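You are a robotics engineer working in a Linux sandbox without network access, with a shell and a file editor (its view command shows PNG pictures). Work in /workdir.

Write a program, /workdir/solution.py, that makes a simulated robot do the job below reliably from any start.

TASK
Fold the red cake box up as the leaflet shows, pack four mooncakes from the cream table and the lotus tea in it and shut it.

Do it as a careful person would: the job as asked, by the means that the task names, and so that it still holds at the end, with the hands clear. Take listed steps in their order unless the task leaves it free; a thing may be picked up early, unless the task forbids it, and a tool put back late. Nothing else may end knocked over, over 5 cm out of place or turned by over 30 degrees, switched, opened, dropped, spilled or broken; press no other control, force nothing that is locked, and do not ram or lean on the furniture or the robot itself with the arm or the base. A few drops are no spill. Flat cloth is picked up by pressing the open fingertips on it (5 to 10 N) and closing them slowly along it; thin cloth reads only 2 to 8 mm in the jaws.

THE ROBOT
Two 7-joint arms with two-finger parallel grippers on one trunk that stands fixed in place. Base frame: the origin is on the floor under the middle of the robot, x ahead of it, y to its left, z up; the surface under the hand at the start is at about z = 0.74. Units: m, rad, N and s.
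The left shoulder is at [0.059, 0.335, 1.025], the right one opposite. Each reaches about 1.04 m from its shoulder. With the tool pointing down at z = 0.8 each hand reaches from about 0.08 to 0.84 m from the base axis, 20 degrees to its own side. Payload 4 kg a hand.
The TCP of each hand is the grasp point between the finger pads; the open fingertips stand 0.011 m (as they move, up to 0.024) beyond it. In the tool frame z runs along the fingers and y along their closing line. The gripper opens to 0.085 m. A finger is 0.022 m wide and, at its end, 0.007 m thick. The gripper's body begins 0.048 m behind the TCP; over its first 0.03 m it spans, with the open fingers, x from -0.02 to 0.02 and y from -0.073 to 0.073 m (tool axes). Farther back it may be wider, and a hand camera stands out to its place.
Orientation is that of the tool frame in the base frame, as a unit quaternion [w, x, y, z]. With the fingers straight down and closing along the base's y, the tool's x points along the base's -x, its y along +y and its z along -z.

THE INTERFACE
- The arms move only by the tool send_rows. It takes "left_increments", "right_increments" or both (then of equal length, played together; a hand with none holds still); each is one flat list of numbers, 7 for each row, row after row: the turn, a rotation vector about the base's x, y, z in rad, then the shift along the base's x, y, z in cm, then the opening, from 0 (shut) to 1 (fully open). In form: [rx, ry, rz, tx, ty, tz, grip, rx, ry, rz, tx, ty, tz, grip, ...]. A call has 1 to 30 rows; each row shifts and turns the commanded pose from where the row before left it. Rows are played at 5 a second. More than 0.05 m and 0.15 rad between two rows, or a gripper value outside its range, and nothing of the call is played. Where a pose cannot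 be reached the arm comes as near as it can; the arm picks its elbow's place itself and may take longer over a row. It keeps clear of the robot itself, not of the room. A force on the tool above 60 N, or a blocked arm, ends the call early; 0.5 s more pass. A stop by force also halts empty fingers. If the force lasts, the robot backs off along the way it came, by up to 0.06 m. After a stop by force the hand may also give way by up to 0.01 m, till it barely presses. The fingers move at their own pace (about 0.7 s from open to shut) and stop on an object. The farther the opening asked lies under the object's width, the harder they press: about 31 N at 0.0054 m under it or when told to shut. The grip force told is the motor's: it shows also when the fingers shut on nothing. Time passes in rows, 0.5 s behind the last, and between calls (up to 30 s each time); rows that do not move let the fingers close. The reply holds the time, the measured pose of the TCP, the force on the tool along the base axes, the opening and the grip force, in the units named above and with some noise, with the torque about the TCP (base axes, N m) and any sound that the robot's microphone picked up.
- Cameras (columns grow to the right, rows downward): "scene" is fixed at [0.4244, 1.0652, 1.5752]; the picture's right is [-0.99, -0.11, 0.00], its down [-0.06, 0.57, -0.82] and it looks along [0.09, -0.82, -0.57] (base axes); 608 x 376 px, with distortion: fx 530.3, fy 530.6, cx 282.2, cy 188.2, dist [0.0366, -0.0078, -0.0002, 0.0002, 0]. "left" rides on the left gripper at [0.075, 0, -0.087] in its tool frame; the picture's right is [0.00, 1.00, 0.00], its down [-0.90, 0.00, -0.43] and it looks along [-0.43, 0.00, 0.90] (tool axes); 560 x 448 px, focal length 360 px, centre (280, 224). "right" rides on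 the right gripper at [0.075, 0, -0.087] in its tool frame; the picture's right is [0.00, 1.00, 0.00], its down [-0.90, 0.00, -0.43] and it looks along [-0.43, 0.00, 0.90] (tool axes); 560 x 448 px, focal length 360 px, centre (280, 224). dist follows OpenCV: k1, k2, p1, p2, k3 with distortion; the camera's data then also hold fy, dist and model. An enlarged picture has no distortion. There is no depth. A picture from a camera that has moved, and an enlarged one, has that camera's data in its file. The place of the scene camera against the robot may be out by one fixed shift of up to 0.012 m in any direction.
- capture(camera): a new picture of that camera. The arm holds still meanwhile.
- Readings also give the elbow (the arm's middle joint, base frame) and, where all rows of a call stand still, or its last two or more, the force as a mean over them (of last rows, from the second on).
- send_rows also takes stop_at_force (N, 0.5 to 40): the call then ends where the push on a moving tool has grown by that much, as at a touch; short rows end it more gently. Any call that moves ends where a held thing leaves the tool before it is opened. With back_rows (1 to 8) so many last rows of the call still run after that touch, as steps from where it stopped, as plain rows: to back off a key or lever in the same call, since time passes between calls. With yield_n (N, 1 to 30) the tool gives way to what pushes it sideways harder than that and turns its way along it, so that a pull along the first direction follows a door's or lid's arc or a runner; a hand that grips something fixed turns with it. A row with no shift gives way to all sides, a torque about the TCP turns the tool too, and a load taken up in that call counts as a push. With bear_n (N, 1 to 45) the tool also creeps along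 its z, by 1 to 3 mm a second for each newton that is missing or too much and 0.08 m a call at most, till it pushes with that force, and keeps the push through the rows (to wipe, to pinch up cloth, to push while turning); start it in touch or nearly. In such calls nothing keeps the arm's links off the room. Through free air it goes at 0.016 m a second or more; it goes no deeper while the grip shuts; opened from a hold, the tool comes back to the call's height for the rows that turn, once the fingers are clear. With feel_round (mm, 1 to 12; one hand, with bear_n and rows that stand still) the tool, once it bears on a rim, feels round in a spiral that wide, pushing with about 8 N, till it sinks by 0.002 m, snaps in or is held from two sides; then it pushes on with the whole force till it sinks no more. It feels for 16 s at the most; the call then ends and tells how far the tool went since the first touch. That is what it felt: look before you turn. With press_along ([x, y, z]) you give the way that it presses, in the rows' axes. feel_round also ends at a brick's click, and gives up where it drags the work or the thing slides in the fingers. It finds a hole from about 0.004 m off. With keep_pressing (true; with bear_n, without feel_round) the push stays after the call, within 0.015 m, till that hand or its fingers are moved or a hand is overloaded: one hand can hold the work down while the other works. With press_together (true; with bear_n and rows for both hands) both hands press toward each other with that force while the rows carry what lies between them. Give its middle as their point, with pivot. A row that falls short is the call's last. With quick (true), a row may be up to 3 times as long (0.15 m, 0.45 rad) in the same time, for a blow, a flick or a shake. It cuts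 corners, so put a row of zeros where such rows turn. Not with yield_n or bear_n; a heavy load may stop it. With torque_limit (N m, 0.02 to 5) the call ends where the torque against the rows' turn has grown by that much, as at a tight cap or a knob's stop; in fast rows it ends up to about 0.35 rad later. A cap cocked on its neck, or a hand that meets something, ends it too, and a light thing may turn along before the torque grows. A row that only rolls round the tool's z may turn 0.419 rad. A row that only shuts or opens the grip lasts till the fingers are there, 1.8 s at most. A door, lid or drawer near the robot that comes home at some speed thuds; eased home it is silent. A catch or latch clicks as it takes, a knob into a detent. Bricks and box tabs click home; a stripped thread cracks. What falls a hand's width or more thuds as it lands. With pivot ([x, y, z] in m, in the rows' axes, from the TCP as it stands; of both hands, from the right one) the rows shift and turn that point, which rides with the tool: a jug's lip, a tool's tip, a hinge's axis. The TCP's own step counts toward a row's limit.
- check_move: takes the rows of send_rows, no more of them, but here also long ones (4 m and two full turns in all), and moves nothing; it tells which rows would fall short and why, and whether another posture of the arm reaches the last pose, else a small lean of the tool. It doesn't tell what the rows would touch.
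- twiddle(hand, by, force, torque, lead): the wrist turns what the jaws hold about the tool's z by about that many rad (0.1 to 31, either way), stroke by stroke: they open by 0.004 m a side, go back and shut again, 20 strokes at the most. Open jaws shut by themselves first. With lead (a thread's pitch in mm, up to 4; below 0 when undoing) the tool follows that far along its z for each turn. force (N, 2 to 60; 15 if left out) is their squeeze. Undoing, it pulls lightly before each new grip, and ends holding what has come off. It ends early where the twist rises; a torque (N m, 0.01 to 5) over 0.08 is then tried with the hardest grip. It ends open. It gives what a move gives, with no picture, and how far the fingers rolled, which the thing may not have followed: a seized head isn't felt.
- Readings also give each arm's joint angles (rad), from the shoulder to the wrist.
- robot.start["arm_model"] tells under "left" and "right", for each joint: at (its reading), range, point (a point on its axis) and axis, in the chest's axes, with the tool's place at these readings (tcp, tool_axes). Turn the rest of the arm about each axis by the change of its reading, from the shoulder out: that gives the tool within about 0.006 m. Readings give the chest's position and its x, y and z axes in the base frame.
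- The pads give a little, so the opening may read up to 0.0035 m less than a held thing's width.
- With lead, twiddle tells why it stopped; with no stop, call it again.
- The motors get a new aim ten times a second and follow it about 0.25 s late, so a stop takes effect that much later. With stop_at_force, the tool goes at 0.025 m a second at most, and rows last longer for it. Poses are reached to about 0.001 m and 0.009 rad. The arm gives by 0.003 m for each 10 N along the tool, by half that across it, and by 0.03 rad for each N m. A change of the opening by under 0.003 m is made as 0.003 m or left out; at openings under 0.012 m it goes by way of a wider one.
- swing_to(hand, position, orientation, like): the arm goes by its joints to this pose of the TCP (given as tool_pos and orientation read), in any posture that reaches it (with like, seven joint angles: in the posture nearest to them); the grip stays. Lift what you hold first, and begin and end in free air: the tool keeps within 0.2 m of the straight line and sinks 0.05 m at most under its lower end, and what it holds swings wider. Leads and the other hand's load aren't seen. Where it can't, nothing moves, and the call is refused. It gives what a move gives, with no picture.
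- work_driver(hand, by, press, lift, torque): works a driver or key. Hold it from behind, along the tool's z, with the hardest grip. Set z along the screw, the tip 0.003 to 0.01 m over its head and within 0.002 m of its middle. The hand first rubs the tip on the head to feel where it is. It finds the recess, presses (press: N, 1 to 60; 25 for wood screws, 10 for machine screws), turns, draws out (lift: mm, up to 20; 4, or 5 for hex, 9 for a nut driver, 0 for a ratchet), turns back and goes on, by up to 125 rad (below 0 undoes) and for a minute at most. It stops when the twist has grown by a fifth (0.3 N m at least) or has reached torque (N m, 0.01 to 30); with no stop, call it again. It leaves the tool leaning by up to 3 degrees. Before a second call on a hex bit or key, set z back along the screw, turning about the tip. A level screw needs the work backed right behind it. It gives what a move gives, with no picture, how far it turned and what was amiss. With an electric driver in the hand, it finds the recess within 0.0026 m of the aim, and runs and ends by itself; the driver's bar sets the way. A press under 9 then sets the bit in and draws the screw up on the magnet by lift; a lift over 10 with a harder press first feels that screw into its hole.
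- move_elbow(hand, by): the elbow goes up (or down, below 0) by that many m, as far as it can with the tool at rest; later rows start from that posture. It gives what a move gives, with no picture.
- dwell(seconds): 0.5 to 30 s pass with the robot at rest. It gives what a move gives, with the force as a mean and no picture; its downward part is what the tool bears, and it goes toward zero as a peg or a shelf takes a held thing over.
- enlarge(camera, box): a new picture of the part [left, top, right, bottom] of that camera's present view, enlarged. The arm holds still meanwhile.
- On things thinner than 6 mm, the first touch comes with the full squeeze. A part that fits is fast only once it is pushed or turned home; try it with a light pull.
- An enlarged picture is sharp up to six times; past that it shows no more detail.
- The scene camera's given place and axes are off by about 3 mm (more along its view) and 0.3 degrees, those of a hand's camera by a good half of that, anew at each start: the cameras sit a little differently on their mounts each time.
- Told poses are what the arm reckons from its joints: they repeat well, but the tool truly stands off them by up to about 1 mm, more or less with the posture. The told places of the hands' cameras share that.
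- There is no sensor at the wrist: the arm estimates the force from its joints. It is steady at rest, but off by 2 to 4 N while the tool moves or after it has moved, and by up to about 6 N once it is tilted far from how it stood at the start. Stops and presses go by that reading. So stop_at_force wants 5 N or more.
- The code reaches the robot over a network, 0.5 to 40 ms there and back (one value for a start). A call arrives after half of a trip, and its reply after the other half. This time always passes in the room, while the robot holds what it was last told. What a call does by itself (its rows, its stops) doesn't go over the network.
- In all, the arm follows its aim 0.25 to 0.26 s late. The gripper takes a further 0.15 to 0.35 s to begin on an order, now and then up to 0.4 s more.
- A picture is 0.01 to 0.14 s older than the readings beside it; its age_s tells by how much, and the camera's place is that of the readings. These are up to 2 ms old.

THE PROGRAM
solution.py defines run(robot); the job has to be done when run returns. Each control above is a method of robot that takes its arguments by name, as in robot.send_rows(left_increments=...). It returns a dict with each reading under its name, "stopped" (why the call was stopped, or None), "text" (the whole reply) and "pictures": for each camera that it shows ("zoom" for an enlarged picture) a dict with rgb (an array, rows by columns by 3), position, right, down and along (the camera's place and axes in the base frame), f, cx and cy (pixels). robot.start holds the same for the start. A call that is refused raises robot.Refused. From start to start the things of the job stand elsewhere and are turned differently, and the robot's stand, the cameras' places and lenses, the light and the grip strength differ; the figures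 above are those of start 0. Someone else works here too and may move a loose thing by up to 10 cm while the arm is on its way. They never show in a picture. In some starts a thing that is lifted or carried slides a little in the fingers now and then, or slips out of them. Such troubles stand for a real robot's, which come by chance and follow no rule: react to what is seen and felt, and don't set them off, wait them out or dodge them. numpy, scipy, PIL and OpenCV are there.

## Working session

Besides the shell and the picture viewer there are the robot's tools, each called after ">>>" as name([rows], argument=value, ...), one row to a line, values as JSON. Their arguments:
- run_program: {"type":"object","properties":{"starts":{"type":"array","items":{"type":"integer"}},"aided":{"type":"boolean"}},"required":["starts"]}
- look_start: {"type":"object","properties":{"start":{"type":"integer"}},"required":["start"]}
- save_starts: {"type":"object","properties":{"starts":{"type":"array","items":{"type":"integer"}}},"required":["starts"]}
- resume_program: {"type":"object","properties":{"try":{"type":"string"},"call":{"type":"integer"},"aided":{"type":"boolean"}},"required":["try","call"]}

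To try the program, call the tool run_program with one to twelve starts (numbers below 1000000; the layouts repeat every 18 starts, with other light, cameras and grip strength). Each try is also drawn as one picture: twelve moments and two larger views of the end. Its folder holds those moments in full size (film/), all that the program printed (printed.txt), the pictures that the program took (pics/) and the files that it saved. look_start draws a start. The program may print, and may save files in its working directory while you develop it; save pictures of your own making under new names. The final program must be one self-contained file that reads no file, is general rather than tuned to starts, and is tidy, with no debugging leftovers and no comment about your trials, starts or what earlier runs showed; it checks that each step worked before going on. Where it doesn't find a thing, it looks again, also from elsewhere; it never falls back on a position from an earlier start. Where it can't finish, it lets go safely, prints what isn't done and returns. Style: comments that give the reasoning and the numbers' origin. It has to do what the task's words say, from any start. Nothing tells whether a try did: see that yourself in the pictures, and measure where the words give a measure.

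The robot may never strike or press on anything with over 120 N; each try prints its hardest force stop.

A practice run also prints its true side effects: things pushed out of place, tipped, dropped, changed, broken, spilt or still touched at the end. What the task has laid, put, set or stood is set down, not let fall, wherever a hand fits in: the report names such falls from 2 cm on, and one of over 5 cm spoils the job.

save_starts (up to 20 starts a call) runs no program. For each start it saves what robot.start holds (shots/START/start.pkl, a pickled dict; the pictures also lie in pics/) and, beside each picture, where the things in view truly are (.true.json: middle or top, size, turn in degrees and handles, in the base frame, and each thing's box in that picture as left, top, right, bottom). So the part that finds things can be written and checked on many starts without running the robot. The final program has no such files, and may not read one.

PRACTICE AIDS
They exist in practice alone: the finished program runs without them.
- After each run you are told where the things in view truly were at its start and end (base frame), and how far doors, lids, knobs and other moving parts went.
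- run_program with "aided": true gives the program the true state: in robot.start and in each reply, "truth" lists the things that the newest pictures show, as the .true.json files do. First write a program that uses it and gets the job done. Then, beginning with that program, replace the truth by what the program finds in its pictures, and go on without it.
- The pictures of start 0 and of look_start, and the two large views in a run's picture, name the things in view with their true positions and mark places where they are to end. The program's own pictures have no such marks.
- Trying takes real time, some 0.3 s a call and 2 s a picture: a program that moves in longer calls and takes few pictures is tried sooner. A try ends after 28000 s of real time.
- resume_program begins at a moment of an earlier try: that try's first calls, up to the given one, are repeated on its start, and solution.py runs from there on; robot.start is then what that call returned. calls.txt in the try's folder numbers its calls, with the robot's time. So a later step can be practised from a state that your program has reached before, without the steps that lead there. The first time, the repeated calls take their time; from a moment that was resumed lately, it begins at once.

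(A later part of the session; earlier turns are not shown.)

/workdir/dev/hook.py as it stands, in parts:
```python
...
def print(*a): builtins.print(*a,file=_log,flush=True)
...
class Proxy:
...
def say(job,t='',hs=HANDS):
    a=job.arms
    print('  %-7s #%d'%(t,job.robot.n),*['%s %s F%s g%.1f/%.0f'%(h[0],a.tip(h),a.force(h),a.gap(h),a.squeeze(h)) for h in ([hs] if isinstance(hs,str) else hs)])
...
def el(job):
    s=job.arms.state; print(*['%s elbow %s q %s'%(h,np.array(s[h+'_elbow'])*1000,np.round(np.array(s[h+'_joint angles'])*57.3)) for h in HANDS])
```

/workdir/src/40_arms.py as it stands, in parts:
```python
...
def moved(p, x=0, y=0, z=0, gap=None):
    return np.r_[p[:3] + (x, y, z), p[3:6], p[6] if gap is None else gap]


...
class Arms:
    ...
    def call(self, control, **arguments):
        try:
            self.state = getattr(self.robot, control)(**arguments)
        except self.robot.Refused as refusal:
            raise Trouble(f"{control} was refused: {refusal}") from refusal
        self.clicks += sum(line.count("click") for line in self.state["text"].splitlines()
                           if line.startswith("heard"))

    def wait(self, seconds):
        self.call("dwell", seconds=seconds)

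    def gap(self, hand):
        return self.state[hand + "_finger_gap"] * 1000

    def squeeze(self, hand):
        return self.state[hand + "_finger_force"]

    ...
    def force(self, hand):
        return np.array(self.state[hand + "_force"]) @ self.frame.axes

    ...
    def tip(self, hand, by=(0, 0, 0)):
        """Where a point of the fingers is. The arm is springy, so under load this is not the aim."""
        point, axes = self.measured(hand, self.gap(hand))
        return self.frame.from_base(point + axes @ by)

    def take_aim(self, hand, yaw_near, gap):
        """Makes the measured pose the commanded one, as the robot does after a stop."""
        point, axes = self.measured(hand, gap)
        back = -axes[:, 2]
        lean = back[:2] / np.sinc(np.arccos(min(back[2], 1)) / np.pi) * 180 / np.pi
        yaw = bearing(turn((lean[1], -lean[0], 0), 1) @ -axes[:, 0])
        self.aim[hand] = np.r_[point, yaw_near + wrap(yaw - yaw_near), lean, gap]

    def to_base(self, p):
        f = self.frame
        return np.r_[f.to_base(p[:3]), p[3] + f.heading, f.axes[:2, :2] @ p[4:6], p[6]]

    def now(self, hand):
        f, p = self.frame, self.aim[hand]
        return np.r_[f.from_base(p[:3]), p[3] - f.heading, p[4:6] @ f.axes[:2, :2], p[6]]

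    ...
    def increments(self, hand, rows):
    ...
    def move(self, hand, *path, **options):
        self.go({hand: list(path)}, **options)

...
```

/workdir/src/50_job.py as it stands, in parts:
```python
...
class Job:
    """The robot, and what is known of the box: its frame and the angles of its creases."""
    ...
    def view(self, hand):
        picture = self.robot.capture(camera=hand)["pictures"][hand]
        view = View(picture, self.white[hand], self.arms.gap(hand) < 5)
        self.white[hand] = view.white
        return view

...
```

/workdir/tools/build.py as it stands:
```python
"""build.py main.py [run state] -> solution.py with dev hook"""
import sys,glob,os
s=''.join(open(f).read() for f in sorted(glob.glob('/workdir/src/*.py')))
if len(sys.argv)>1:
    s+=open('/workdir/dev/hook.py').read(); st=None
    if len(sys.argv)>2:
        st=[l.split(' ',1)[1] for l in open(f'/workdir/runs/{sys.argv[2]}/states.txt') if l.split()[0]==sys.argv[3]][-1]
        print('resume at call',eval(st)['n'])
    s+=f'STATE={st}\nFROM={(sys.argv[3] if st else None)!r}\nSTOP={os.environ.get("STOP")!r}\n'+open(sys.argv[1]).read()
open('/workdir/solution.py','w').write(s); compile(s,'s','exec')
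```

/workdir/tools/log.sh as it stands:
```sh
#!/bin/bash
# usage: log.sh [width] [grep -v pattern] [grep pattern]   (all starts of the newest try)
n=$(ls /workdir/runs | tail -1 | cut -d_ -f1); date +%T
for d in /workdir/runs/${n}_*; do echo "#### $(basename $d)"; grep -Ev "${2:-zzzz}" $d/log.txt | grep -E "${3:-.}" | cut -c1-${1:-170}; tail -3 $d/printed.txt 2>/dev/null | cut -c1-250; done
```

>>> run_program(starts=[8], aided=true)

```text
start 8: the program ran to its end; ended at 144 s after 133 calls; force stops 0; side effects: none; picture: runs/065_start8/film.png
truly, at the start (base frame, m): red cake box middle [0.483, 0.101, 0.741], turned 144.0 degrees; mooncake middle [0.602, 0.42, 0.753], turned -38.0 degrees; red cake box inside top [0.482, 0.1, 0.743], turned 144.0 degrees; mooncake middle [0.626, -0.343, 0.753], turned -5.0 degrees; mooncake middle [0.53, -0.348, 0.753], turned -8.0 degrees; mooncake middle [0.391, 0.36, 0.753], turned -75.0 degrees; lotus tea middle [0.625, -0.208, 0.754], turned -74.0 degrees; red cake box right front ear middle [0.443, 0.269, 0.741], turned to -0.0 degrees (shut 90.0, open 0.0); red cake box left lid wing middle [0.452, -0.147, 0.741], turned to 0.0 degrees (shut 90.0, open 0.0); red cake box front wall middle [0.547, 0.191, 0.741], turned to -0.0 degrees (shut 90.0, open 0.0); red cake box wall top middle [0.564, 0.213, 0.741], turned to -0.0 degrees (shut 90.0, open 0.0); red cake box inner wall middle [0.579, 0.235, 0.741], turned to -0.0 degrees (shut 90.0, open 0.0); red cake box left back ear middle [0.524, -0.064, 0.741], turned to 0.0 degrees (shut 90.0, open 0.0); red cake box right side middle [0.377, 0.178, 0.741], turned to 0.0 degrees (shut 90.0, open 0.0); red cake box lid middle [0.356,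 -0.074, 0.741], turned to 0.0 degrees (shut 90.0, open 0.0); red cake box back wall middle [0.418, 0.011, 0.741], turned to -0.0 degrees (shut 90.0, open 0.0)
truly, at the end (base frame, m): red cake box middle [0.483, 0.101, 0.741], turned 144.0 degrees; mooncake middle [0.602, 0.416, 0.753], turned -40.0 degrees; red cake box inside top [0.482, 0.1, 0.743], turned 144.0 degrees; mooncake middle [0.626, -0.343, 0.753], turned -5.0 degrees; mooncake middle [0.53, -0.349, 0.753], turned -9.0 degrees; mooncake middle [0.391, 0.356, 0.753], turned -76.0 degrees; lotus tea middle [0.625, -0.208, 0.754], turned -74.0 degrees; red cake box inner wall middle [0.579, 0.235, 0.741], turned to -0.0 degrees (shut 90.0, open 0.0); red cake box wall top middle [0.564, 0.213, 0.741], turned to -0.0 degrees (shut 90.0, open 0.0); red cake box right front ear middle [0.443, 0.269, 0.741], turned to -0.0 degrees (shut 90.0, open 0.0); red cake box front wall middle [0.547, 0.191, 0.741], turned to -0.0 degrees (shut 90.0, open 0.0); red cake box left lid wing middle [0.452, -0.147, 0.741], turned to 0.0 degrees (shut 90.0, open 0.0); red cake box left back ear middle [0.524, -0.064, 0.741], turned to 0.0 degrees (shut 90.0, open 0.0)
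truly, parts that move: red cake box right front ear turns from 90 (shut) to 0 (open) degrees: -0 at the start, -0 to -0 on the way, -0 at the end; red cake box left lid wing turns from 90 (shut) to 0 (open) degrees: 0 at the start, 0 to 0 on the way, 0 at the end; red cake box front wall turns from 90 (shut) to 0 (open) degrees: -0 at the start, -0 to -0 on the way, -0 at the end; red cake box wall top turns from 90 (shut) to 0 (open) degrees: -0 at the start, -0 to -0 on the way, -0 at the end; red cake box inner wall turns from 90 (shut) to 0 (open) degrees: -0 at the start, -0 to -0 on the way, -0 at the end; red cake box left back ear turns from 90 (shut) to 0 (open) degrees: 0 at the start, 0 to 0 on the way, 0 at the end; red cake box right side turns from 90 (shut) to 0 (open) degrees: 0 at the start, 0 to 0 on the way, 0 at the end; red cake box lid turns from 90 (shut) to 0 (open) degrees: 0 at the start, 0 to 0 on the way, 0 at the end
```

```bash
cd /workdir; tools/log.sh 420 'blank|!!'
```

```text
09:45:16
#### 065_start8
cake 0 right err[ 2.1 -0.7]
46.8: 47.5/1.5 (3.3s)  47.5/1.9 47.5/0.9
45.3: 47.2/3.4 (2.7s)  47.2/3.7 47.2/3.6
43.8: 46.4/6.6 (2.7s)  46.4/6.6 46.4/6.9
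56.0: 56.2/0.1 (1.2s) 46.8: 47.5/1.6 (1.2s) 47.5/1.9
[-38.0, -5.0, -9.0, -75.0, -74.0]
cake 1 right err[ 1.8 -0.3]
56.0: 56.5/0.2 (1.2s) 46.8: 47.5/2.5 (1.3s) 47.5/2.3 47.5/2.7 47.5/2.1
56.0: 56.5/0.0 (1.2s) 45.8: 47.2/3.9 (1.2s) 47.2/3.6 47.2/3.2 47.2/3.7
56.0: 56.2/0.0 (1.2s) 44.8: 47.2/4.2 (1.3s) 47.2/4.1 47.2/4.8 47.2/4.4
56.0: 56.9/0.0 (1.2s) 46.8: 47.9/2.7 (1.2s) 47.9/2.3 47.9/1.9 47.9/2.2
56.0: 56.5/0.1 (1.2s) 46.8: 47.5/2.2 (1.2s) 47.5/2.5
[-38.0, -5.0, -9.0, -75.0, -74.0]
cake 2 left err[ 0.3 -2.9]
46.8: 47.5/1.6 (2.7s)  47.5/2.3 47.5/1.3
45.3: 47.2/3.2 (2.5s)  47.2/3.3 47.2/3.2
56.0: 56.2/0.0 (1.2s) 46.8: 47.5/1.8 (1.2s) 47.5/1.8
[-38.0, -5.0, -9.0, -76.0, -74.0]
cake 3 left err[ 0.5 -2.9]
56.0: 56.9/0.0 (1.2s) 46.8: 47.5/1.6 (1.2s) 47.5/1.9 47.5/2.2 47.5/2.3
56.0: 56.5/0.0 (1.2s) 45.8: 47.2/3.9 (1.2s) 47.2/3.8 47.2/3.6 47.2/3.6
56.0: 56.2/0.1 (1.2s) 44.8: 46.8/5.6 (1.2s) 46.8/5.3 46.8/6.0 46.8/6.2
56.0: 56.5/0.0 (1.2s) 46.8: 47.2/3.7 (1.2s) 47.2/3.6 47.2/3.5 47.2/3.6
56.0: 56.2/0.1 (1.2s) 46.8: 47.9/2.2 (1.2s) 47.9/1.9
[-40.0, -5.0, -9.0, -76.0, -74.0]
```

```bash
cd /workdir; for f in runs/0[45]*/log.txt runs/062*/log.txt; do grep -E '^   item 80|^   grip|left the tool' $f | awk -v f=$(basename $(dirname $f)) '/item/{it=$0; sub(/.*item 80 /,"",it); sub(/\(.*\)/,"",it); if(s) print f, s; s=it " ::"} /left the tool/{st="*"} /^   grip/{s=s " " st sprintf("%.1f>%.1f/%.1f",$2,$3,$4); st=""} END{if(s) print f,s}'; done | cut -c1-190 | sed 's/pitch/p/' | tail -48; sed -n '232,238p' runs/062_start4/calls.txt | tr '\n' ';'
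```

```text
052_start4 cake [ 301.6 -318.5] 29  0.88 yaw -169 p 14 err[ 0.2 -1.2] ::
052_start4 cake [ 159.4 -311.5] 16  0.76 yaw -166 p 0 err[ 0.5 -0.9] ::
053_start4 cake [ 301.2 -316.1] 51  0.87 yaw -169 p 14 err[-0.1  1.2] ::
053_start4 cake [ 157.7 -310.1] 33  0.74 yaw -167 p 0 err[ 0.6 -0.1] ::
053_start4 cake [135.6 210.9] -4  0.64 yaw 181 p 0 err[-2.3 -1.8] ::
053_start4 cake [-136.4  218. ] -4  0.58 yaw 183 p 0 err[-3.5 -2.7] ::
053_start4 tea [ 268.4 -442.8] 105  0.87 yaw -163 p 12 err[-4.7 -2.3] 0 ::
057_start0 cake [ -29.  -447.7] 50  1.04 yaw -197 p 0 err[-1.3 -0.2] :: 46.3>47.1/4.7
057_start0 cake [ 163.  -313.7] 42  0.94 yaw -179 p 0 err[ 0.  -0.5] :: *46.3>56.4/0.0 *44.8>45.9/11.3
057_start0 cake [-35.8 220.5] 47  0.96 yaw 162 p 0 err[-1.4 -2.3] :: 46.3>47.7/4.1
057_start0 cake [101.2 362. ] -4  0.92 yaw 182 p 0 err[-1.  -1.1] :: 46.3>47.7/4.5
057_start0 tea [ 201.1 -173.5] 96  1.02 yaw -176 p 6 err[-1.2 -0.2] 1 :: 48.0>50.1/17.8
057_start13 cake [ 111.8 -373.7] 26  0.93 yaw -174 p 0 err[-0.4  0.6] :: 46.3>48.0/3.0 45.2>47.5/4.6
057_start13 cake [ 313.2 -258.6] 32  0.92 yaw -167 p 12 err[0.7 0. ] :: 46.3>49.3/6.5
057_start13 cake [144.7 249.8] -1  0.86 yaw 185 p 0 err[-1.5  9.2] ::
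057_start13 cake [156.6 217.7] 34  0.86 yaw 181 p 0 err[0.3 3.4] ::
057_start13 cake [155.8 216.1] -3  0.88 yaw 179 p 0 err[-0.6  1.9] :: 46.3>47.5/1.9 44.8>47.3/3.2 43.9>46.7/5.9
057_start13 cake [-141.5  375.5] -1  0.89 yaw 203 p 0 err[-1.4  1.4] :: 46.3>47.5/1.6 44.8>46.7/5.0
057_start13 tea [ 227.8 -206.5] 124  1.02 yaw -143 p 12 err[ 0.1 -0.8] 0 :: 48.0>50.0/3.4 47.2>50.0/4.7
057_start7 cake [ 183.  -442.5] 2  0.97 yaw -176 p 3 err[ 1.1 -1.7] :: *46.3>47.6/4.2
057_start7 cake [   5.6 -416.4] 45  0.53 yaw -172 p 0 err[ 0.4 -2.2] :: 46.3>47.6/4.8
057_start7 cake [ 90.9 259.2] 47  1.02 yaw 187 p 0 err[0.2 0.2] :: 46.3>47.6/3.2 45.4>47.1/4.6
057_start7 cake [-53.2 281.1] 32  0.57 yaw 191 p 0 err[ 0.3 -0.9] :: 46.3>47.6/3.8 45.7>47.6/4.1
057_start7 tea [ 193.  -290.3] 165  0.97 yaw -193 p 8 err[ 1.7 -1.8] 0 :: 38.0>40.0/18.3
062_start4 cake [ 304.1 -310.3] 22  0.95 yaw -167 p 14 err[ 0.4 -0.1] :: *46.8>47.5/1.3 45.3>46.8/3.1
062_start4 cake [ 161.5 -307.7] 12  1.04 yaw -165 p 0 err[1.  0.1] :: 46.8>48.0/3.3
062_start4 cake [ 161.2 -307.1] 53  1.05 yaw -165 p 0 err[0.7 0.8] :: *46.8>47.3/1.7 45.5>46.8/3.8
062_start4 cake [-147.2  212.2] 2  1.05 yaw 184 p 0 err[-1.6 -2. ] :: 46.8>48.0/1.8 45.5>47.3/4.3
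062_start4 cake [123.5 212.6] -4  1.04 yaw 183 p 0 err[-1.8 -1.8] :: 46.8>47.5/2.3 45.8>46.8/4.7
062_start4 tea [ 278.5 -433.2] 105  1.02 yaw -161 p 12 err[-0.5 -0.7] 0 :: 48.0>49.9/18.3
062_start8 cake [  20.2 -480.7] 8  1.09 yaw -183 p 0 err[2.5 0. ] :: *46.8>48.2/0.0 *45.3>45.7/1.1 *43.8>44.6/1.0 42.3>43.9/2.9
062_start8 cake [ 114.1 -478.3] 15  1.04 yaw -182 p 0 err[ 1.3 -0.2] :: *46.8>47.5/1.5 45.4>46.8/2.4 44.4>46.4/4.7
062_start8 cake [-107.2  226.9] 54  0.90 yaw 183 p 0 err[ 0.4 -2.7] :: 46.8>47.5/1.6 45.4>47.2/2.9
062_start8 cake [104.8 282.5] 28  0.97 yaw 188 p 0 err[ 1.6 -2.5] :: 46.8>47.9/2.1 45.7>47.2/3.7
062_start8 tea [ 116.7 -343.8] 105  1.05 yaw -166 p 0 err[ 0.2 -0.6] 0 :: 48.0>50.0/15.9
062_start9 cake [ -38.  -415.4] 1  0.97 yaw -177 p 0 err[-0.5 -2.8] :: 46.8>47.9/2.1 45.7>47.6/3.3
062_start9 cake [ 343.7 -362.9] 18  0.95 yaw -175 p 18 err[ 0.6 -2.5] :: 46.8>49.3/5.1
062_start9 cake [-150.7  261.3] 26  1.03 yaw 185 p 0 err[0.5 1.8] :: 46.8>47.9/2.1 45.7>47.6/3.6
062_start9 cake [ 87.4 261.4] 2  0.93 yaw 183 p 0 err[1.3 1.6] :: 46.8>47.9/2.8 46.1>47.6/3.4
062_start9 tea [ 179.  -156.8] 154  0.99 yaw -114 p 2 err[ 2.2 -2.1] -1 :: 48.0>50.0/17.4
232 451.7 s send_rows;233 451.7 s capture;234 452.9 s send_rows;235 454.4 s send_rows;236 456.9 s send_rows;237 457.6 s send_rows;238 460.2 s send_rows;
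```

```bash
cd /workdir; cat > dev/g3.py <<'E'
def run(robot):
    job=Job(Proxy(robot,301)); arms=job.arms; h='right'; arms.take_aim(h,-182,74); low=arms.now(h); el(job); say(job)
    def rd(): return '%.1f/%.1f %s F%s'%(arms.gap(h),arms.squeeze(h),arms.tip(h)-low[:3],arms.force(h))
    def to(*gs):
        t=arms.state['clock']
        arms.call('send_rows',**{h+'_increments':arms.increments(h,[moved(low,gap=g) for g in gs])})
        if arms.state['stopped']: arms.take_aim(h,-182,gs[-1]); print(arms.state['text'][:200])
        print('%.1f: %s'%(gs[-1],rd())+('*' if arms.state['stopped'] else '')+' (%.1fs)'%(arms.state['clock']-t))
    def dw(n=2):
        for _ in range(n): arms.wait(.5); print('    ',rd())
    exec(PLAN)
PLAN='''
for g in (46.8,45.3):
    to(*[g+5]*4,*[g]*5); dw()
    if 1: to(g); dw(); job.view(h)
'''
E
python3 tools/build.py dev/g3.py
```

```text
(no output)
```

>>> resume_program(try="062_start8", call=301, aided=true)

```text
start 8: the program crashed; ended at 573 s after 1 calls; force stops 0; side effects: none; picture: runs/066_start8/film.png
truly, at the start (base frame, m): red cake box middle [0.483, 0.101, 0.741], turned 144.0 degrees; mooncake middle [0.602, 0.42, 0.753], turned -38.0 degrees; red cake box inside top [0.482, 0.1, 0.743], turned 144.0 degrees; mooncake middle [0.626, -0.343, 0.753], turned -5.0 degrees; mooncake middle [0.53, -0.348, 0.753], turned -8.0 degrees; mooncake middle [0.391, 0.36, 0.753], turned -75.0 degrees; lotus tea middle [0.625, -0.208, 0.754], turned -74.0 degrees; red cake box right front ear middle [0.443, 0.269, 0.741], turned to -0.0 degrees (shut 90.0, open 0.0); red cake box left lid wing middle [0.452, -0.147, 0.741], turned to 0.0 degrees (shut 90.0, open 0.0); red cake box front wall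 middle [0.547, 0.191, 0.741], turned to -0.0 degrees (shut 90.0, open 0.0); red cake box wall top middle [0.564, 0.213, 0.741], turned to -0.0 degrees (shut 90.0, open 0.0); red cake box inner wall middle [0.579, 0.235, 0.741], turned to -0.0 degrees (shut 90.0, open 0.0); red cake box left back ear middle [0.524, -0.064, 0.741], turned to 0.0 degrees (shut 90.0, open 0.0); red cake box right side middle [0.377, 0.178, 0.741], turned to 0.0 degrees (shut 90.0, open 0.0); red cake box lid middle [0.356, -0.074, 0.741], turned to 0.0 degrees (shut 90.0, open 0.0); red cake box back wall middle [0.418, 0.011, 0.741], turned to -0.0 degrees (shut 90.0, open 0.0)
truly, at the end (base frame, m): red cake box middle [0.502, 0.135, 0.741], turned -179.0 degrees; mooncake middle [0.602, 0.42, 0.753], turned -38.0 degrees; red cake box inside top [0.502, 0.133, 0.743], turned -179.0 degrees; mooncake middle [0.626, -0.343, 0.753], turned -5.0 degrees; mooncake middle [0.53, -0.348, 0.753], turned -8.0 degrees; mooncake middle [0.391, 0.36, 0.753], turned -75.0 degrees; red cake box lid flap middle [0.506, -0.117, 0.886], turned to 66.7 degrees (shut 90.0, open 0.0); red cake box wall top middle [0.5, 0.218, 0.79], turned to 88.4 degrees (shut 90.0, open 0.0); red cake box inner wall middle [0.5, 0.214, 0.766], turned to 90.8 degrees (shut 90.0, open 0.0); red cake box front wall middle [0.5, 0.222, 0.766], turned to 89.4 degrees (shut 90.0, open 0.0); red cake box lid middle [0.505, -0.056, 0.819], turned to -0.3 degrees (shut 90.0, open 0.0); red cake box left front ear middle [0.578, 0.22, 0.766], turned to 89.6 degrees (shut 90.0, open 0.0); red cake box right front ear middle [0.422, 0.217, 0.766], turned to 89.6 degrees (shut 90.0, open 0.0); red cake box left side middle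 [0.608, 0.137, 0.766], turned to 89.1 degrees (shut 90.0, open 0.0); red cake box right side middle [0.395, 0.133, 0.766], turned to 89.1 degrees (shut 90.0, open 0.0); red cake box right lid wing middle [0.403, -0.049, 0.836], turned to 90.2 degrees (shut 90.0, open 0.0)
truly, parts that move: red cake box right front ear turns from 90 (shut) to 0 (open) degrees: -0 at the start, -14.7 to 153.8 on the way, 89.6 at the end; red cake box left lid wing turns from 90 (shut) to 0 (open) degrees: 0 at the start, 0 to 162 on the way, 94.6 at the end; red cake box front wall turns from 90 (shut) to 0 (open) degrees: -0 at the start, -0 to 93.9 on the way, 89.4 at the end; red cake box wall top turns from 90 (shut) to 0 (open) degrees: -0 at the start, -0.4 to 88.4 on the way, 88.4 at the end; red cake box inner wall turns from 90 (shut) to 0 (open) degrees: -0 at the start, -0.2 to 113.5 on the way, 90.8 at the end; red cake box left back ear turns from 90 (shut) to 0 (open) degrees: 0 at the start, -16.4 to 153.3 on the way, 89.3 at the end; red cake box right side turns from 90 (shut) to 0 (open) degrees: 0 at the start, 0 to 141.6 on the way, 89.1 at the end; red cake box lid turns from 90 (shut) to 0 (open) degrees: 0 at the start, -3.4 to 0.1 on the way, -0.3 at the end
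Traceback (most recent call last):
  File "solution.py", line 451, in call
    self.state = getattr(self.robot, control)(**arguments)
                 ~~~~~~~~~~~~~~~~~~~~~~~~~~~~^^^^^^^^^^^^^
  File "solution.py", line 1538, in g
    r=f(**k); s.n+=1; s.clock=r.get('clock',s.clock)
Refused: row 1 steps farther than a row can; nothing moved

The above exception was the direct cause of the following exception:

Traceback (most recent call last):
  File "solution.py", line 1600, in run
    exec(PLAN)
    ~~~~^^^^^^
  File "<string>", line 3, in <module>
  File "solution.py", line 1595, in to
    arms.call('send_rows',**{h+'_increments':arms.increments(h,[moved(low,gap=g) for g in gs])})
    ~~~~~~~~~^^^^^^^^^^^^^^^^^^^^^^^^^^^^^^^^^^^^^^^^^^^^^^^^^^^^^^^^^^^^^^^^^^^^^^^^^^^^^^^^^^^
  File "solution.py", line 453, in call
    raise Trouble(f"{control} was refused: {refusal}") from refusal
<run_path>.Trouble: send_rows was refused: row 1 steps farther than a row can; nothing moved
```

```bash
cd /workdir; tools/log.sh 220 'blank|!!'
```

```text
10:08:14
#### 066_start8
left elbow [ 205.1  126.9 1364. ] q [ 57.  35.  80.  81. -35.  92. -71.] right elbow [ 350.  -403.1 1321. ] q [-13.  46. -17. 101.  20.  37. -17.]
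          #301 l [501.8 229.1 296. ] F[-2.1  0.9 -0.6] g0.0/22 r [ 532.7 -347.5    6. ] F[-1.3 -0.7  0.8] g74.5/0
  File "solution.py", line 453, in call
    raise Trouble(f"{control} was refused: {refusal}") from refusal
<run_path>.Trouble: send_rows was refused: row 1 steps farther than a row can; nothing moved
```

```bash
cd /workdir; sed -i 's/\[moved(low,gap=g) for g in gs\]/[arms.to_base(moved(low,gap=g)) for g in gs]/' dev/g3.py; python3 tools/build.py dev/g3.py
```

```text
(no output)
```

>>> resume_program(try="062_start8", call=301, aided=true)

```text
start 8: the program ran to its end; ended at 588 s after 14 calls; force stops 0; side effects: mooncake is still touched; picture: runs/067_start8/film.png
truly, at the start (base frame, m): red cake box middle [0.483, 0.101, 0.741], turned 144.0 degrees; mooncake middle [0.602, 0.42, 0.753], turned -38.0 degrees; red cake box inside top [0.482, 0.1, 0.743], turned 144.0 degrees; mooncake middle [0.626, -0.343, 0.753], turned -5.0 degrees; mooncake middle [0.53, -0.348, 0.753], turned -8.0 degrees; mooncake middle [0.391, 0.36, 0.753], turned -75.0 degrees; lotus tea middle [0.625, -0.208, 0.754], turned -74.0 degrees; red cake box right front ear middle [0.443, 0.269, 0.741], turned to -0.0 degrees (shut 90.0, open 0.0); red cake box left lid wing middle [0.452, -0.147, 0.741], turned to 0.0 degrees (shut 90.0, open 0.0); red cake box front wall middle [0.547, 0.191, 0.741], turned to -0.0 degrees (shut 90.0, open 0.0); red cake box wall top middle [0.564, 0.213, 0.741], turned to -0.0 degrees (shut 90.0, open 0.0); red cake box inner wall middle [0.579, 0.235, 0.741], turned to -0.0 degrees (shut 90.0, open 0.0); red cake box left back ear middle [0.524, -0.064, 0.741], turned to 0.0 degrees (shut 90.0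, open 0.0); red cake box right side middle [0.377, 0.178, 0.741], turned to 0.0 degrees (shut 90.0, open 0.0); red cake box lid middle [0.356, -0.074, 0.741], turned to 0.0 degrees (shut 90.0, open 0.0); red cake box back wall middle [0.418, 0.011, 0.741], turned to -0.0 degrees (shut 90.0, open 0.0)
truly, at the end (base frame, m): red cake box middle [0.502, 0.135, 0.741], turned -179.0 degrees; red cake box inside top [0.502, 0.133, 0.743], turned -179.0 degrees; mooncake middle [0.626, -0.343, 0.753], turned -5.0 degrees; mooncake middle [0.53, -0.348, 0.753], turned -8.0 degrees; mooncake middle [0.391, 0.36, 0.753], turned -75.0 degrees; red cake box lid flap middle [0.506, -0.117, 0.886], turned to 66.7 degrees (shut 90.0, open 0.0); red cake box wall top middle [0.5, 0.218, 0.79], turned to 88.4 degrees (shut 90.0, open 0.0); red cake box front wall middle [0.5, 0.222, 0.766], turned to 89.4 degrees (shut 90.0, open 0.0); red cake box lid middle [0.505, -0.056, 0.819], turned to -0.3 degrees (shut 90.0, open 0.0); red cake box left lid wing middle [0.605, -0.046, 0.836], turned to 94.6 degrees (shut 90.0, open 0.0); red cake box left side middle [0.608, 0.137, 0.766], turned to 89.1 degrees (shut 90.0, open 0.0); red cake box right side middle [0.395, 0.133, 0.766], turned to 89.1 degrees (shut 90.0, open 0.0); red cake box right lid wing middle [0.403, -0.049, 0.836], turned to 90.2 degrees (shut 90.0, open 0.0); red cake box left back ear middle [0.583, 0.053, 0.766], turned to 89.3 degrees (shut 90.0, open 0.0); red cake box right back ear middle [0.423, 0.05, 0.766], turned to 90.3 degrees (shut 90.0, open 0.0); red cake box back wall middle [0.504, 0.029, 0.756], turned to 36.8 degrees (shut 90.0, open 0.0)
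truly, parts that move: red cake box right front ear turns from 90 (shut) to 0 (open) degrees: -0 at the start, -0 to -0 on the way, -0 at the end; red cake box left lid wing turns from 90 (shut) to 0 (open) degrees: 0 at the start, 0 to 94.6 on the way, 94.6 at the end; red cake box front wall turns from 90 (shut) to 0 (open) degrees: -0 at the start, -0 to 89.4 on the way, 89.4 at the end; red cake box wall top turns from 90 (shut) to 0 (open) degrees: -0 at the start, -0 to 88.4 on the way, 88.4 at the end; red cake box inner wall turns from 90 (shut) to 0 (open) degrees: -0 at the start, -0 to 90.8 on the way, 90.8 at the end; red cake box left back ear turns from 90 (shut) to 0 (open) degrees: 0 at the start, 0 to 89.3 on the way, 89.3 at the end; red cake box right side turns from 90 (shut) to 0 (open) degrees: 0 at the start, 0 to 89.1 on the way, 89.1 at the end; red cake box lid turns from 90 (shut) to 0 (open) degrees: 0 at the start, -0.3 to 0 on the way, -0.3 at the end
```

```bash
cd /workdir; tools/log.sh 220 'blank|!!'
```

```text
10:16:38
#### 067_start8
left elbow [ 205.1  126.9 1364. ] q [ 57.  35.  80.  81. -35.  92. -71.] right elbow [ 350.  -403.1 1321. ] q [-13.  46. -17. 101.  20.  37. -17.]
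          #301 l [501.8 229.1 296. ] F[-2.1  0.9 -0.6] g0.0/22 r [ 532.7 -347.5    6. ] F[-1.3 -0.7  0.8] g74.5/0
clock: 576.1
left_tool_pos: [0.5018, 0.2291, 1.0602]
left_orientation: [-0.001, 0.705, 0.709, 0.0]
left_force: [-2.1, 0.9, -0.4]
left_mean force: [-2.11, 0.93, -0.51]
left_wrist_torque: [-0.11, -0.3, 
46.8: 48.2/0.2 [ 0.  -0.3  0.6] F[-0.6 -1.7 -1. ]* (2.8s)
     48.2/0.0 [ 0.  -0.3  0.6] F[-0.5 -1.7 -1. ]
     48.2/0.1 [ 0.  -0.3  0.6] F[-0.5 -1.6 -1. ]
46.8: 48.2/0.1 [ 0.  -0.3  0.6] F[-0.5 -1.7 -1. ] (0.7s)
     48.2/0.2 [ 0.  -0.3  0.6] F[-0.5 -1.7 -1. ]
     48.2/0.0 [ 0.  -0.3  0.6] F[-0.5 -1.7 -1. ]
clock: 583.4
left_tool_pos: [0.5018, 0.2291, 1.0602]
left_orientation: [-0.001, 0.705, 0.709, 0.0]
left_force: [-2.1, 0.9, -0.6]
left_mean force: [-2.17, 0.92, -0.46]
left_wrist_torque: [-0.12, -0.32,
45.3: 54.7/0.2 [-0.2 -0.3  1.7] F[-0.2 -1.6 -0.6]* (2.5s)
     45.7/1.0 [-0.2 -0.3  0.1] F[-0.2 -1.5 -0.6]
     45.7/0.7 [-0.2 -0.3  0.1] F[-0.2 -1.6 -0.6]
45.3: 45.7/0.8 [-0.2 -0.3  0.1] F[-0.2 -1.6 -0.6] (0.7s)
     45.7/0.7 [-0.2 -0.3  0.1] F[-0.2 -1.6 -0.6]
     45.7/1.0 [-0.2 -0.3  0.1] F[-0.2 -1.6 -0.7]
```

```bash
cd /workdir; python3 - <<'E'
s=open('dev/g3.py').read()
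s=s[:s.index("PLAN='''")].replace("; print(arms.state['text'][:200])","; print([l for l in arms.state['text'].split('\\n') if not l.startswith(('left_','right_','chest','clock'))])")+"""PLAN='''
to(56); to(46.8); dw(5)
to(56); to(46.8,46.8); dw(3)
to(56); to(46.8,46.8,46.8); dw(3)
to(56); to(45.8); dw(3); to(45.8); dw(2); to(*[45.8]*5); dw(2)
'''
"""
open('dev/g3.py','w').write(s)
E
python3 tools/build.py dev/g3.py
```

```text
(no output)
```

>>> resume_program(try="062_start8", call=301, aided=true)

```text
start 8: the program ran to its end; ended at 604 s after 28 calls; force stops 0; side effects: mooncake is still touched; picture: runs/068_start8/film.png
truly, at the start (base frame, m): red cake box middle [0.483, 0.101, 0.741], turned 144.0 degrees; mooncake middle [0.602, 0.42, 0.753], turned -38.0 degrees; red cake box inside top [0.482, 0.1, 0.743], turned 144.0 degrees; mooncake middle [0.626, -0.343, 0.753], turned -5.0 degrees; mooncake middle [0.53, -0.348, 0.753], turned -8.0 degrees; mooncake middle [0.391, 0.36, 0.753], turned -75.0 degrees; lotus tea middle [0.625, -0.208, 0.754], turned -74.0 degrees; red cake box right front ear middle [0.443, 0.269, 0.741], turned to -0.0 degrees (shut 90.0, open 0.0); red cake box left lid wing middle [0.452, -0.147, 0.741], turned to 0.0 degrees (shut 90.0, open 0.0); red cake box front wall middle [0.547, 0.191, 0.741], turned to -0.0 degrees (shut 90.0, open 0.0); red cake box wall top middle [0.564, 0.213, 0.741], turned to -0.0 degrees (shut 90.0, open 0.0); red cake box inner wall middle [0.579, 0.235, 0.741], turned to -0.0 degrees (shut 90.0, open 0.0); red cake box left back ear middle [0.524, -0.064, 0.741], turned to 0.0 degrees (shut 90.0, open 0.0); red cake box right side middle [0.377, 0.178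, 0.741], turned to 0.0 degrees (shut 90.0, open 0.0); red cake box lid middle [0.356, -0.074, 0.741], turned to 0.0 degrees (shut 90.0, open 0.0); red cake box back wall middle [0.418, 0.011, 0.741], turned to -0.0 degrees (shut 90.0, open 0.0)
truly, at the end (base frame, m): red cake box middle [0.502, 0.135, 0.741], turned -179.0 degrees; red cake box inside top [0.502, 0.133, 0.743], turned -179.0 degrees; mooncake middle [0.626, -0.343, 0.753], turned -5.0 degrees; mooncake middle [0.53, -0.348, 0.753], turned -8.0 degrees; mooncake middle [0.391, 0.36, 0.753], turned -75.0 degrees; red cake box lid flap middle [0.506, -0.117, 0.886], turned to 66.7 degrees (shut 90.0, open 0.0); red cake box wall top middle [0.5, 0.218, 0.79], turned to 88.4 degrees (shut 90.0, open 0.0); red cake box front wall middle [0.5, 0.222, 0.766], turned to 89.4 degrees (shut 90.0, open 0.0); red cake box lid middle [0.505, -0.056, 0.819], turned to -0.3 degrees (shut 90.0, open 0.0); red cake box left lid wing middle [0.605, -0.046, 0.836], turned to 94.6 degrees (shut 90.0, open 0.0); red cake box left side middle [0.608, 0.137, 0.766], turned to 89.1 degrees (shut 90.0, open 0.0); red cake box right side middle [0.395, 0.133, 0.766], turned to 89.1 degrees (shut 90.0, open 0.0); red cake box right lid wing middle [0.403, -0.049, 0.836], turned to 90.2 degrees (shut 90.0, open 0.0); red cake box left back ear middle [0.583, 0.053, 0.766], turned to 89.3 degrees (shut 90.0, open 0.0); red cake box right back ear middle [0.423, 0.05, 0.766], turned to 90.3 degrees (shut 90.0, open 0.0); red cake box back wall middle [0.504, 0.029, 0.756], turned to 36.8 degrees (shut 90.0, open 0.0)
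truly, parts that move: red cake box right front ear turns from 90 (shut) to 0 (open) degrees: -0 at the start, -0 to -0 on the way, -0 at the end; red cake box left lid wing turns from 90 (shut) to 0 (open) degrees: 0 at the start, 0 to 94.6 on the way, 94.6 at the end; red cake box front wall turns from 90 (shut) to 0 (open) degrees: -0 at the start, -0 to 89.4 on the way, 89.4 at the end; red cake box wall top turns from 90 (shut) to 0 (open) degrees: -0 at the start, -0 to 88.4 on the way, 88.4 at the end; red cake box inner wall turns from 90 (shut) to 0 (open) degrees: -0 at the start, -0 to 90.8 on the way, 90.8 at the end; red cake box left back ear turns from 90 (shut) to 0 (open) degrees: 0 at the start, 0 to 89.3 on the way, 89.3 at the end; red cake box right side turns from 90 (shut) to 0 (open) degrees: 0 at the start, 0 to 89.1 on the way, 89.1 at the end; red cake box lid turns from 90 (shut) to 0 (open) degrees: 0 at the start, -0.3 to 0 on the way, -0.3 at the end
```

```bash
cd /workdir; tools/log.sh 220 'blank|!!|elbow' | sed 's/\[ *[-0-9. ]*\] F\[[-0-9. ]*\]//'
```

```text
10:18:54
#### 068_start8
          #301 l  g0.0/22 r [ 532.7 -347.5    6. ] F[-1.3 -0.7  0.8] g74.5/0
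56.0: 56.5/0.2  (1.2s)
46.8: 44.3/19.2  (1.2s)
     49.0/0.1 
     49.0/0.1 
     49.0/0.1 
     49.0/0.0 
     49.0/0.0 
56.0: 56.9/0.2  (1.2s)
46.8: 46.8/0.7  (1.4s)
     46.8/0.3 
     46.8/0.3 
     46.8/0.3 
56.0: 56.2/0.1  (1.2s)
46.8: 46.8/0.0  (1.2s)
     46.8/0.1 
     46.8/0.2 
     46.8/0.0 
56.0: 56.2/0.0  (1.3s)
45.8: 46.4/1.4  (1.3s)
     46.4/1.3 
     46.4/1.5 
     46.4/1.3 
45.8: 46.4/0.8  (0.7s)
     46.4/0.9 
     46.4/0.8 
45.8: 46.4/0.7  (1.5s)
     46.4/1.2 
     46.4/0.7 
```

```bash
cd /workdir; cat > dev/g3.py <<'E'
def run(robot):
    job=Job(Proxy(robot,301)); arms=job.arms; h='right'; arms.take_aim(h,-182,74); low=arms.now(h)
    def rd(): return '%.1f/%.1f'%(arms.gap(h),arms.squeeze(h))
    def to(p,*gs):
        arms.call('send_rows',**{h+'_increments':arms.increments(h,[arms.to_base(moved(p,gap=g)) for g in gs])})
        if arms.state['stopped']: arms.take_aim(h,-182,gs[-1])
        return rd()+('*' if arms.state['stopped'] else '')
    def dw(): arms.wait(.5); return rd()
    for k,base in enumerate((moved(low,x=-2),np.r_[627,-343,low[2:]])):
        if k: arms.move(h,moved(arms.now(h),gap=74),moved(arms.now(h),z=60,gap=74),moved(base,z=60),moved(base,z=10))
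        for z in (9,6,4,2,1,0,-1,-2,-3):
            p=moved(base,z=z); to(p,58,58)
            a=to(p,46.3); print(k,'tip %.1f'%arms.tip(h)[2],a,dw(),dw())
    to(p,74); arms.move(h,moved(p,z=60))
E
python3 tools/build.py dev/g3.py
```

```text
(no output)
```

>>> resume_program(try="062_start8", call=301, aided=true)

```text
start 8: the program ran to its end; ended at 658 s after 75 calls; force stops 0; side effects: none; picture: runs/069_start8/film.png
truly, at the start (base frame, m): red cake box middle [0.483, 0.101, 0.741], turned 144.0 degrees; mooncake middle [0.602, 0.42, 0.753], turned -38.0 degrees; red cake box inside top [0.482, 0.1, 0.743], turned 144.0 degrees; mooncake middle [0.626, -0.343, 0.753], turned -5.0 degrees; mooncake middle [0.53, -0.348, 0.753], turned -8.0 degrees; mooncake middle [0.391, 0.36, 0.753], turned -75.0 degrees; lotus tea middle [0.625, -0.208, 0.754], turned -74.0 degrees; red cake box right front ear middle [0.443, 0.269, 0.741], turned to -0.0 degrees (shut 90.0, open 0.0); red cake box left lid wing middle [0.452, -0.147, 0.741], turned to 0.0 degrees (shut 90.0, open 0.0); red cake box front wall middle [0.547, 0.191, 0.741], turned to -0.0 degrees (shut 90.0, open 0.0); red cake box wall top middle [0.564, 0.213, 0.741], turned to -0.0 degrees (shut 90.0, open 0.0); red cake box inner wall middle [0.579, 0.235, 0.741], turned to -0.0 degrees (shut 90.0, open 0.0); red cake box left back ear middle [0.524, -0.064, 0.741], turned to 0.0 degrees (shut 90.0, open 0.0); red cake box right side middle [0.377, 0.178, 0.741], turned to 0.0 degrees (shut 90.0, open 0.0); red cake box lid middle [0.356, -0.074, 0.741], turned to 0.0 degrees (shut 90.0, open 0.0); red cake box back wall middle [0.418, 0.011, 0.741], turned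 to -0.0 degrees (shut 90.0, open 0.0)
truly, at the end (base frame, m): red cake box middle [0.502, 0.135, 0.741], turned -179.0 degrees; red cake box inside top [0.502, 0.133, 0.743], turned -179.0 degrees; mooncake middle [0.628, -0.343, 0.753], turned -6.0 degrees; mooncake middle [0.532, -0.348, 0.753], turned -10.0 degrees; mooncake middle [0.391, 0.36, 0.753], turned -75.0 degrees; lotus tea middle [0.626, -0.208, 0.754], turned -75.0 degrees; red cake box lid flap middle [0.506, -0.117, 0.886], turned to 66.7 degrees (shut 90.0, open 0.0); red cake box wall top middle [0.5, 0.218, 0.79], turned to 88.4 degrees (shut 90.0, open 0.0); red cake box front wall middle [0.5, 0.222, 0.766], turned to 89.4 degrees (shut 90.0, open 0.0); red cake box left lid wing middle [0.605, -0.046, 0.836], turned to 94.6 degrees (shut 90.0, open 0.0); red cake box lid middle [0.505, -0.056, 0.819], turned to -0.3 degrees (shut 90.0, open 0.0); red cake box left side middle [0.608, 0.137, 0.766], turned to 89.1 degrees (shut 90.0, open 0.0); red cake box right side middle [0.395, 0.133, 0.766], turned to 89.1 degrees (shut 90.0, open 0.0); red cake box left back ear middle [0.583, 0.053, 0.766], turned to 89.3 degrees (shut 90.0, open 0.0); red cake box right back ear middle [0.423, 0.05, 0.766], turned to 90.3 degrees (shut 90.0, open 0.0); red cake box back wall middle [0.504, 0.029, 0.756], turned to 36.8 degrees (shut 90.0, open 0.0)
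truly, parts that move: red cake box right front ear turns from 90 (shut) to 0 (open) degrees: -0 at the start, -0 to -0 on the way, -0 at the end; red cake box left lid wing turns from 90 (shut) to 0 (open) degrees: 0 at the start, 0 to 94.6 on the way, 94.6 at the end; red cake box front wall turns from 90 (shut) to 0 (open) degrees: -0 at the start, -0 to 89.4 on the way, 89.4 at the end; red cake box wall top turns from 90 (shut) to 0 (open) degrees: -0 at the start, -0 to 88.4 on the way, 88.4 at the end; red cake box inner wall turns from 90 (shut) to 0 (open) degrees: -0 at the start, -0 to 90.8 on the way, 90.8 at the end; red cake box left back ear turns from 90 (shut) to 0 (open) degrees: 0 at the start, 0 to 89.3 on the way, 89.3 at the end; red cake box right side turns from 90 (shut) to 0 (open) degrees: 0 at the start, 0 to 89.1 on the way, 89.1 at the end; red cake box lid turns from 90 (shut) to 0 (open) degrees: 0 at the start, -0.3 to 0 on the way, -0.3 at the end
```

```bash
cd /workdir; tools/log.sh 220 'blank|!!|elbow'
```

```text
10:22:43
#### 069_start8
0 tip 14.7 47.5/2.6 47.5/2.6 47.5/2.6
0 tip 12.0 47.5/2.5 47.5/2.3 47.5/1.6
0 tip 10.2 47.5/2.6 47.5/2.7 47.5/2.4
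0 tip 7.5 47.2/1.7 47.5/2.9 47.5/1.9
0 tip 7.0 47.2/2.6 47.2/2.8 47.2/2.3
0 tip 6.0 47.2/2.6 47.2/2.5 47.2/2.4
0 tip 5.2 47.2/2.5 47.2/2.3 47.2/2.5
0 tip 4.8 47.5/3.0 47.5/3.1 47.5/2.7
0 tip 4.7 47.9/4.3 47.9/3.6 47.9/4.0
1 tip 14.9 47.2/0.2 47.5/2.5 47.5/2.6
1 tip 11.8 47.5/2.8 47.5/2.7 47.5/2.3
1 tip 10.4 47.5/2.5 47.5/2.7 47.5/2.4
1 tip 8.7 47.5/2.7 47.5/2.4 47.5/2.6
1 tip 7.3 47.5/2.8 47.5/2.7 47.5/2.3
1 tip 6.6 47.5/2.6 47.5/2.8 47.5/2.4
1 tip 5.2 47.5/2.2 47.5/2.0 47.5/2.0
1 tip 4.9 47.9/3.4 47.9/3.0 47.9/2.7
1 tip 4.6 47.9/3.7 47.9/3.3 47.9/3.0
```

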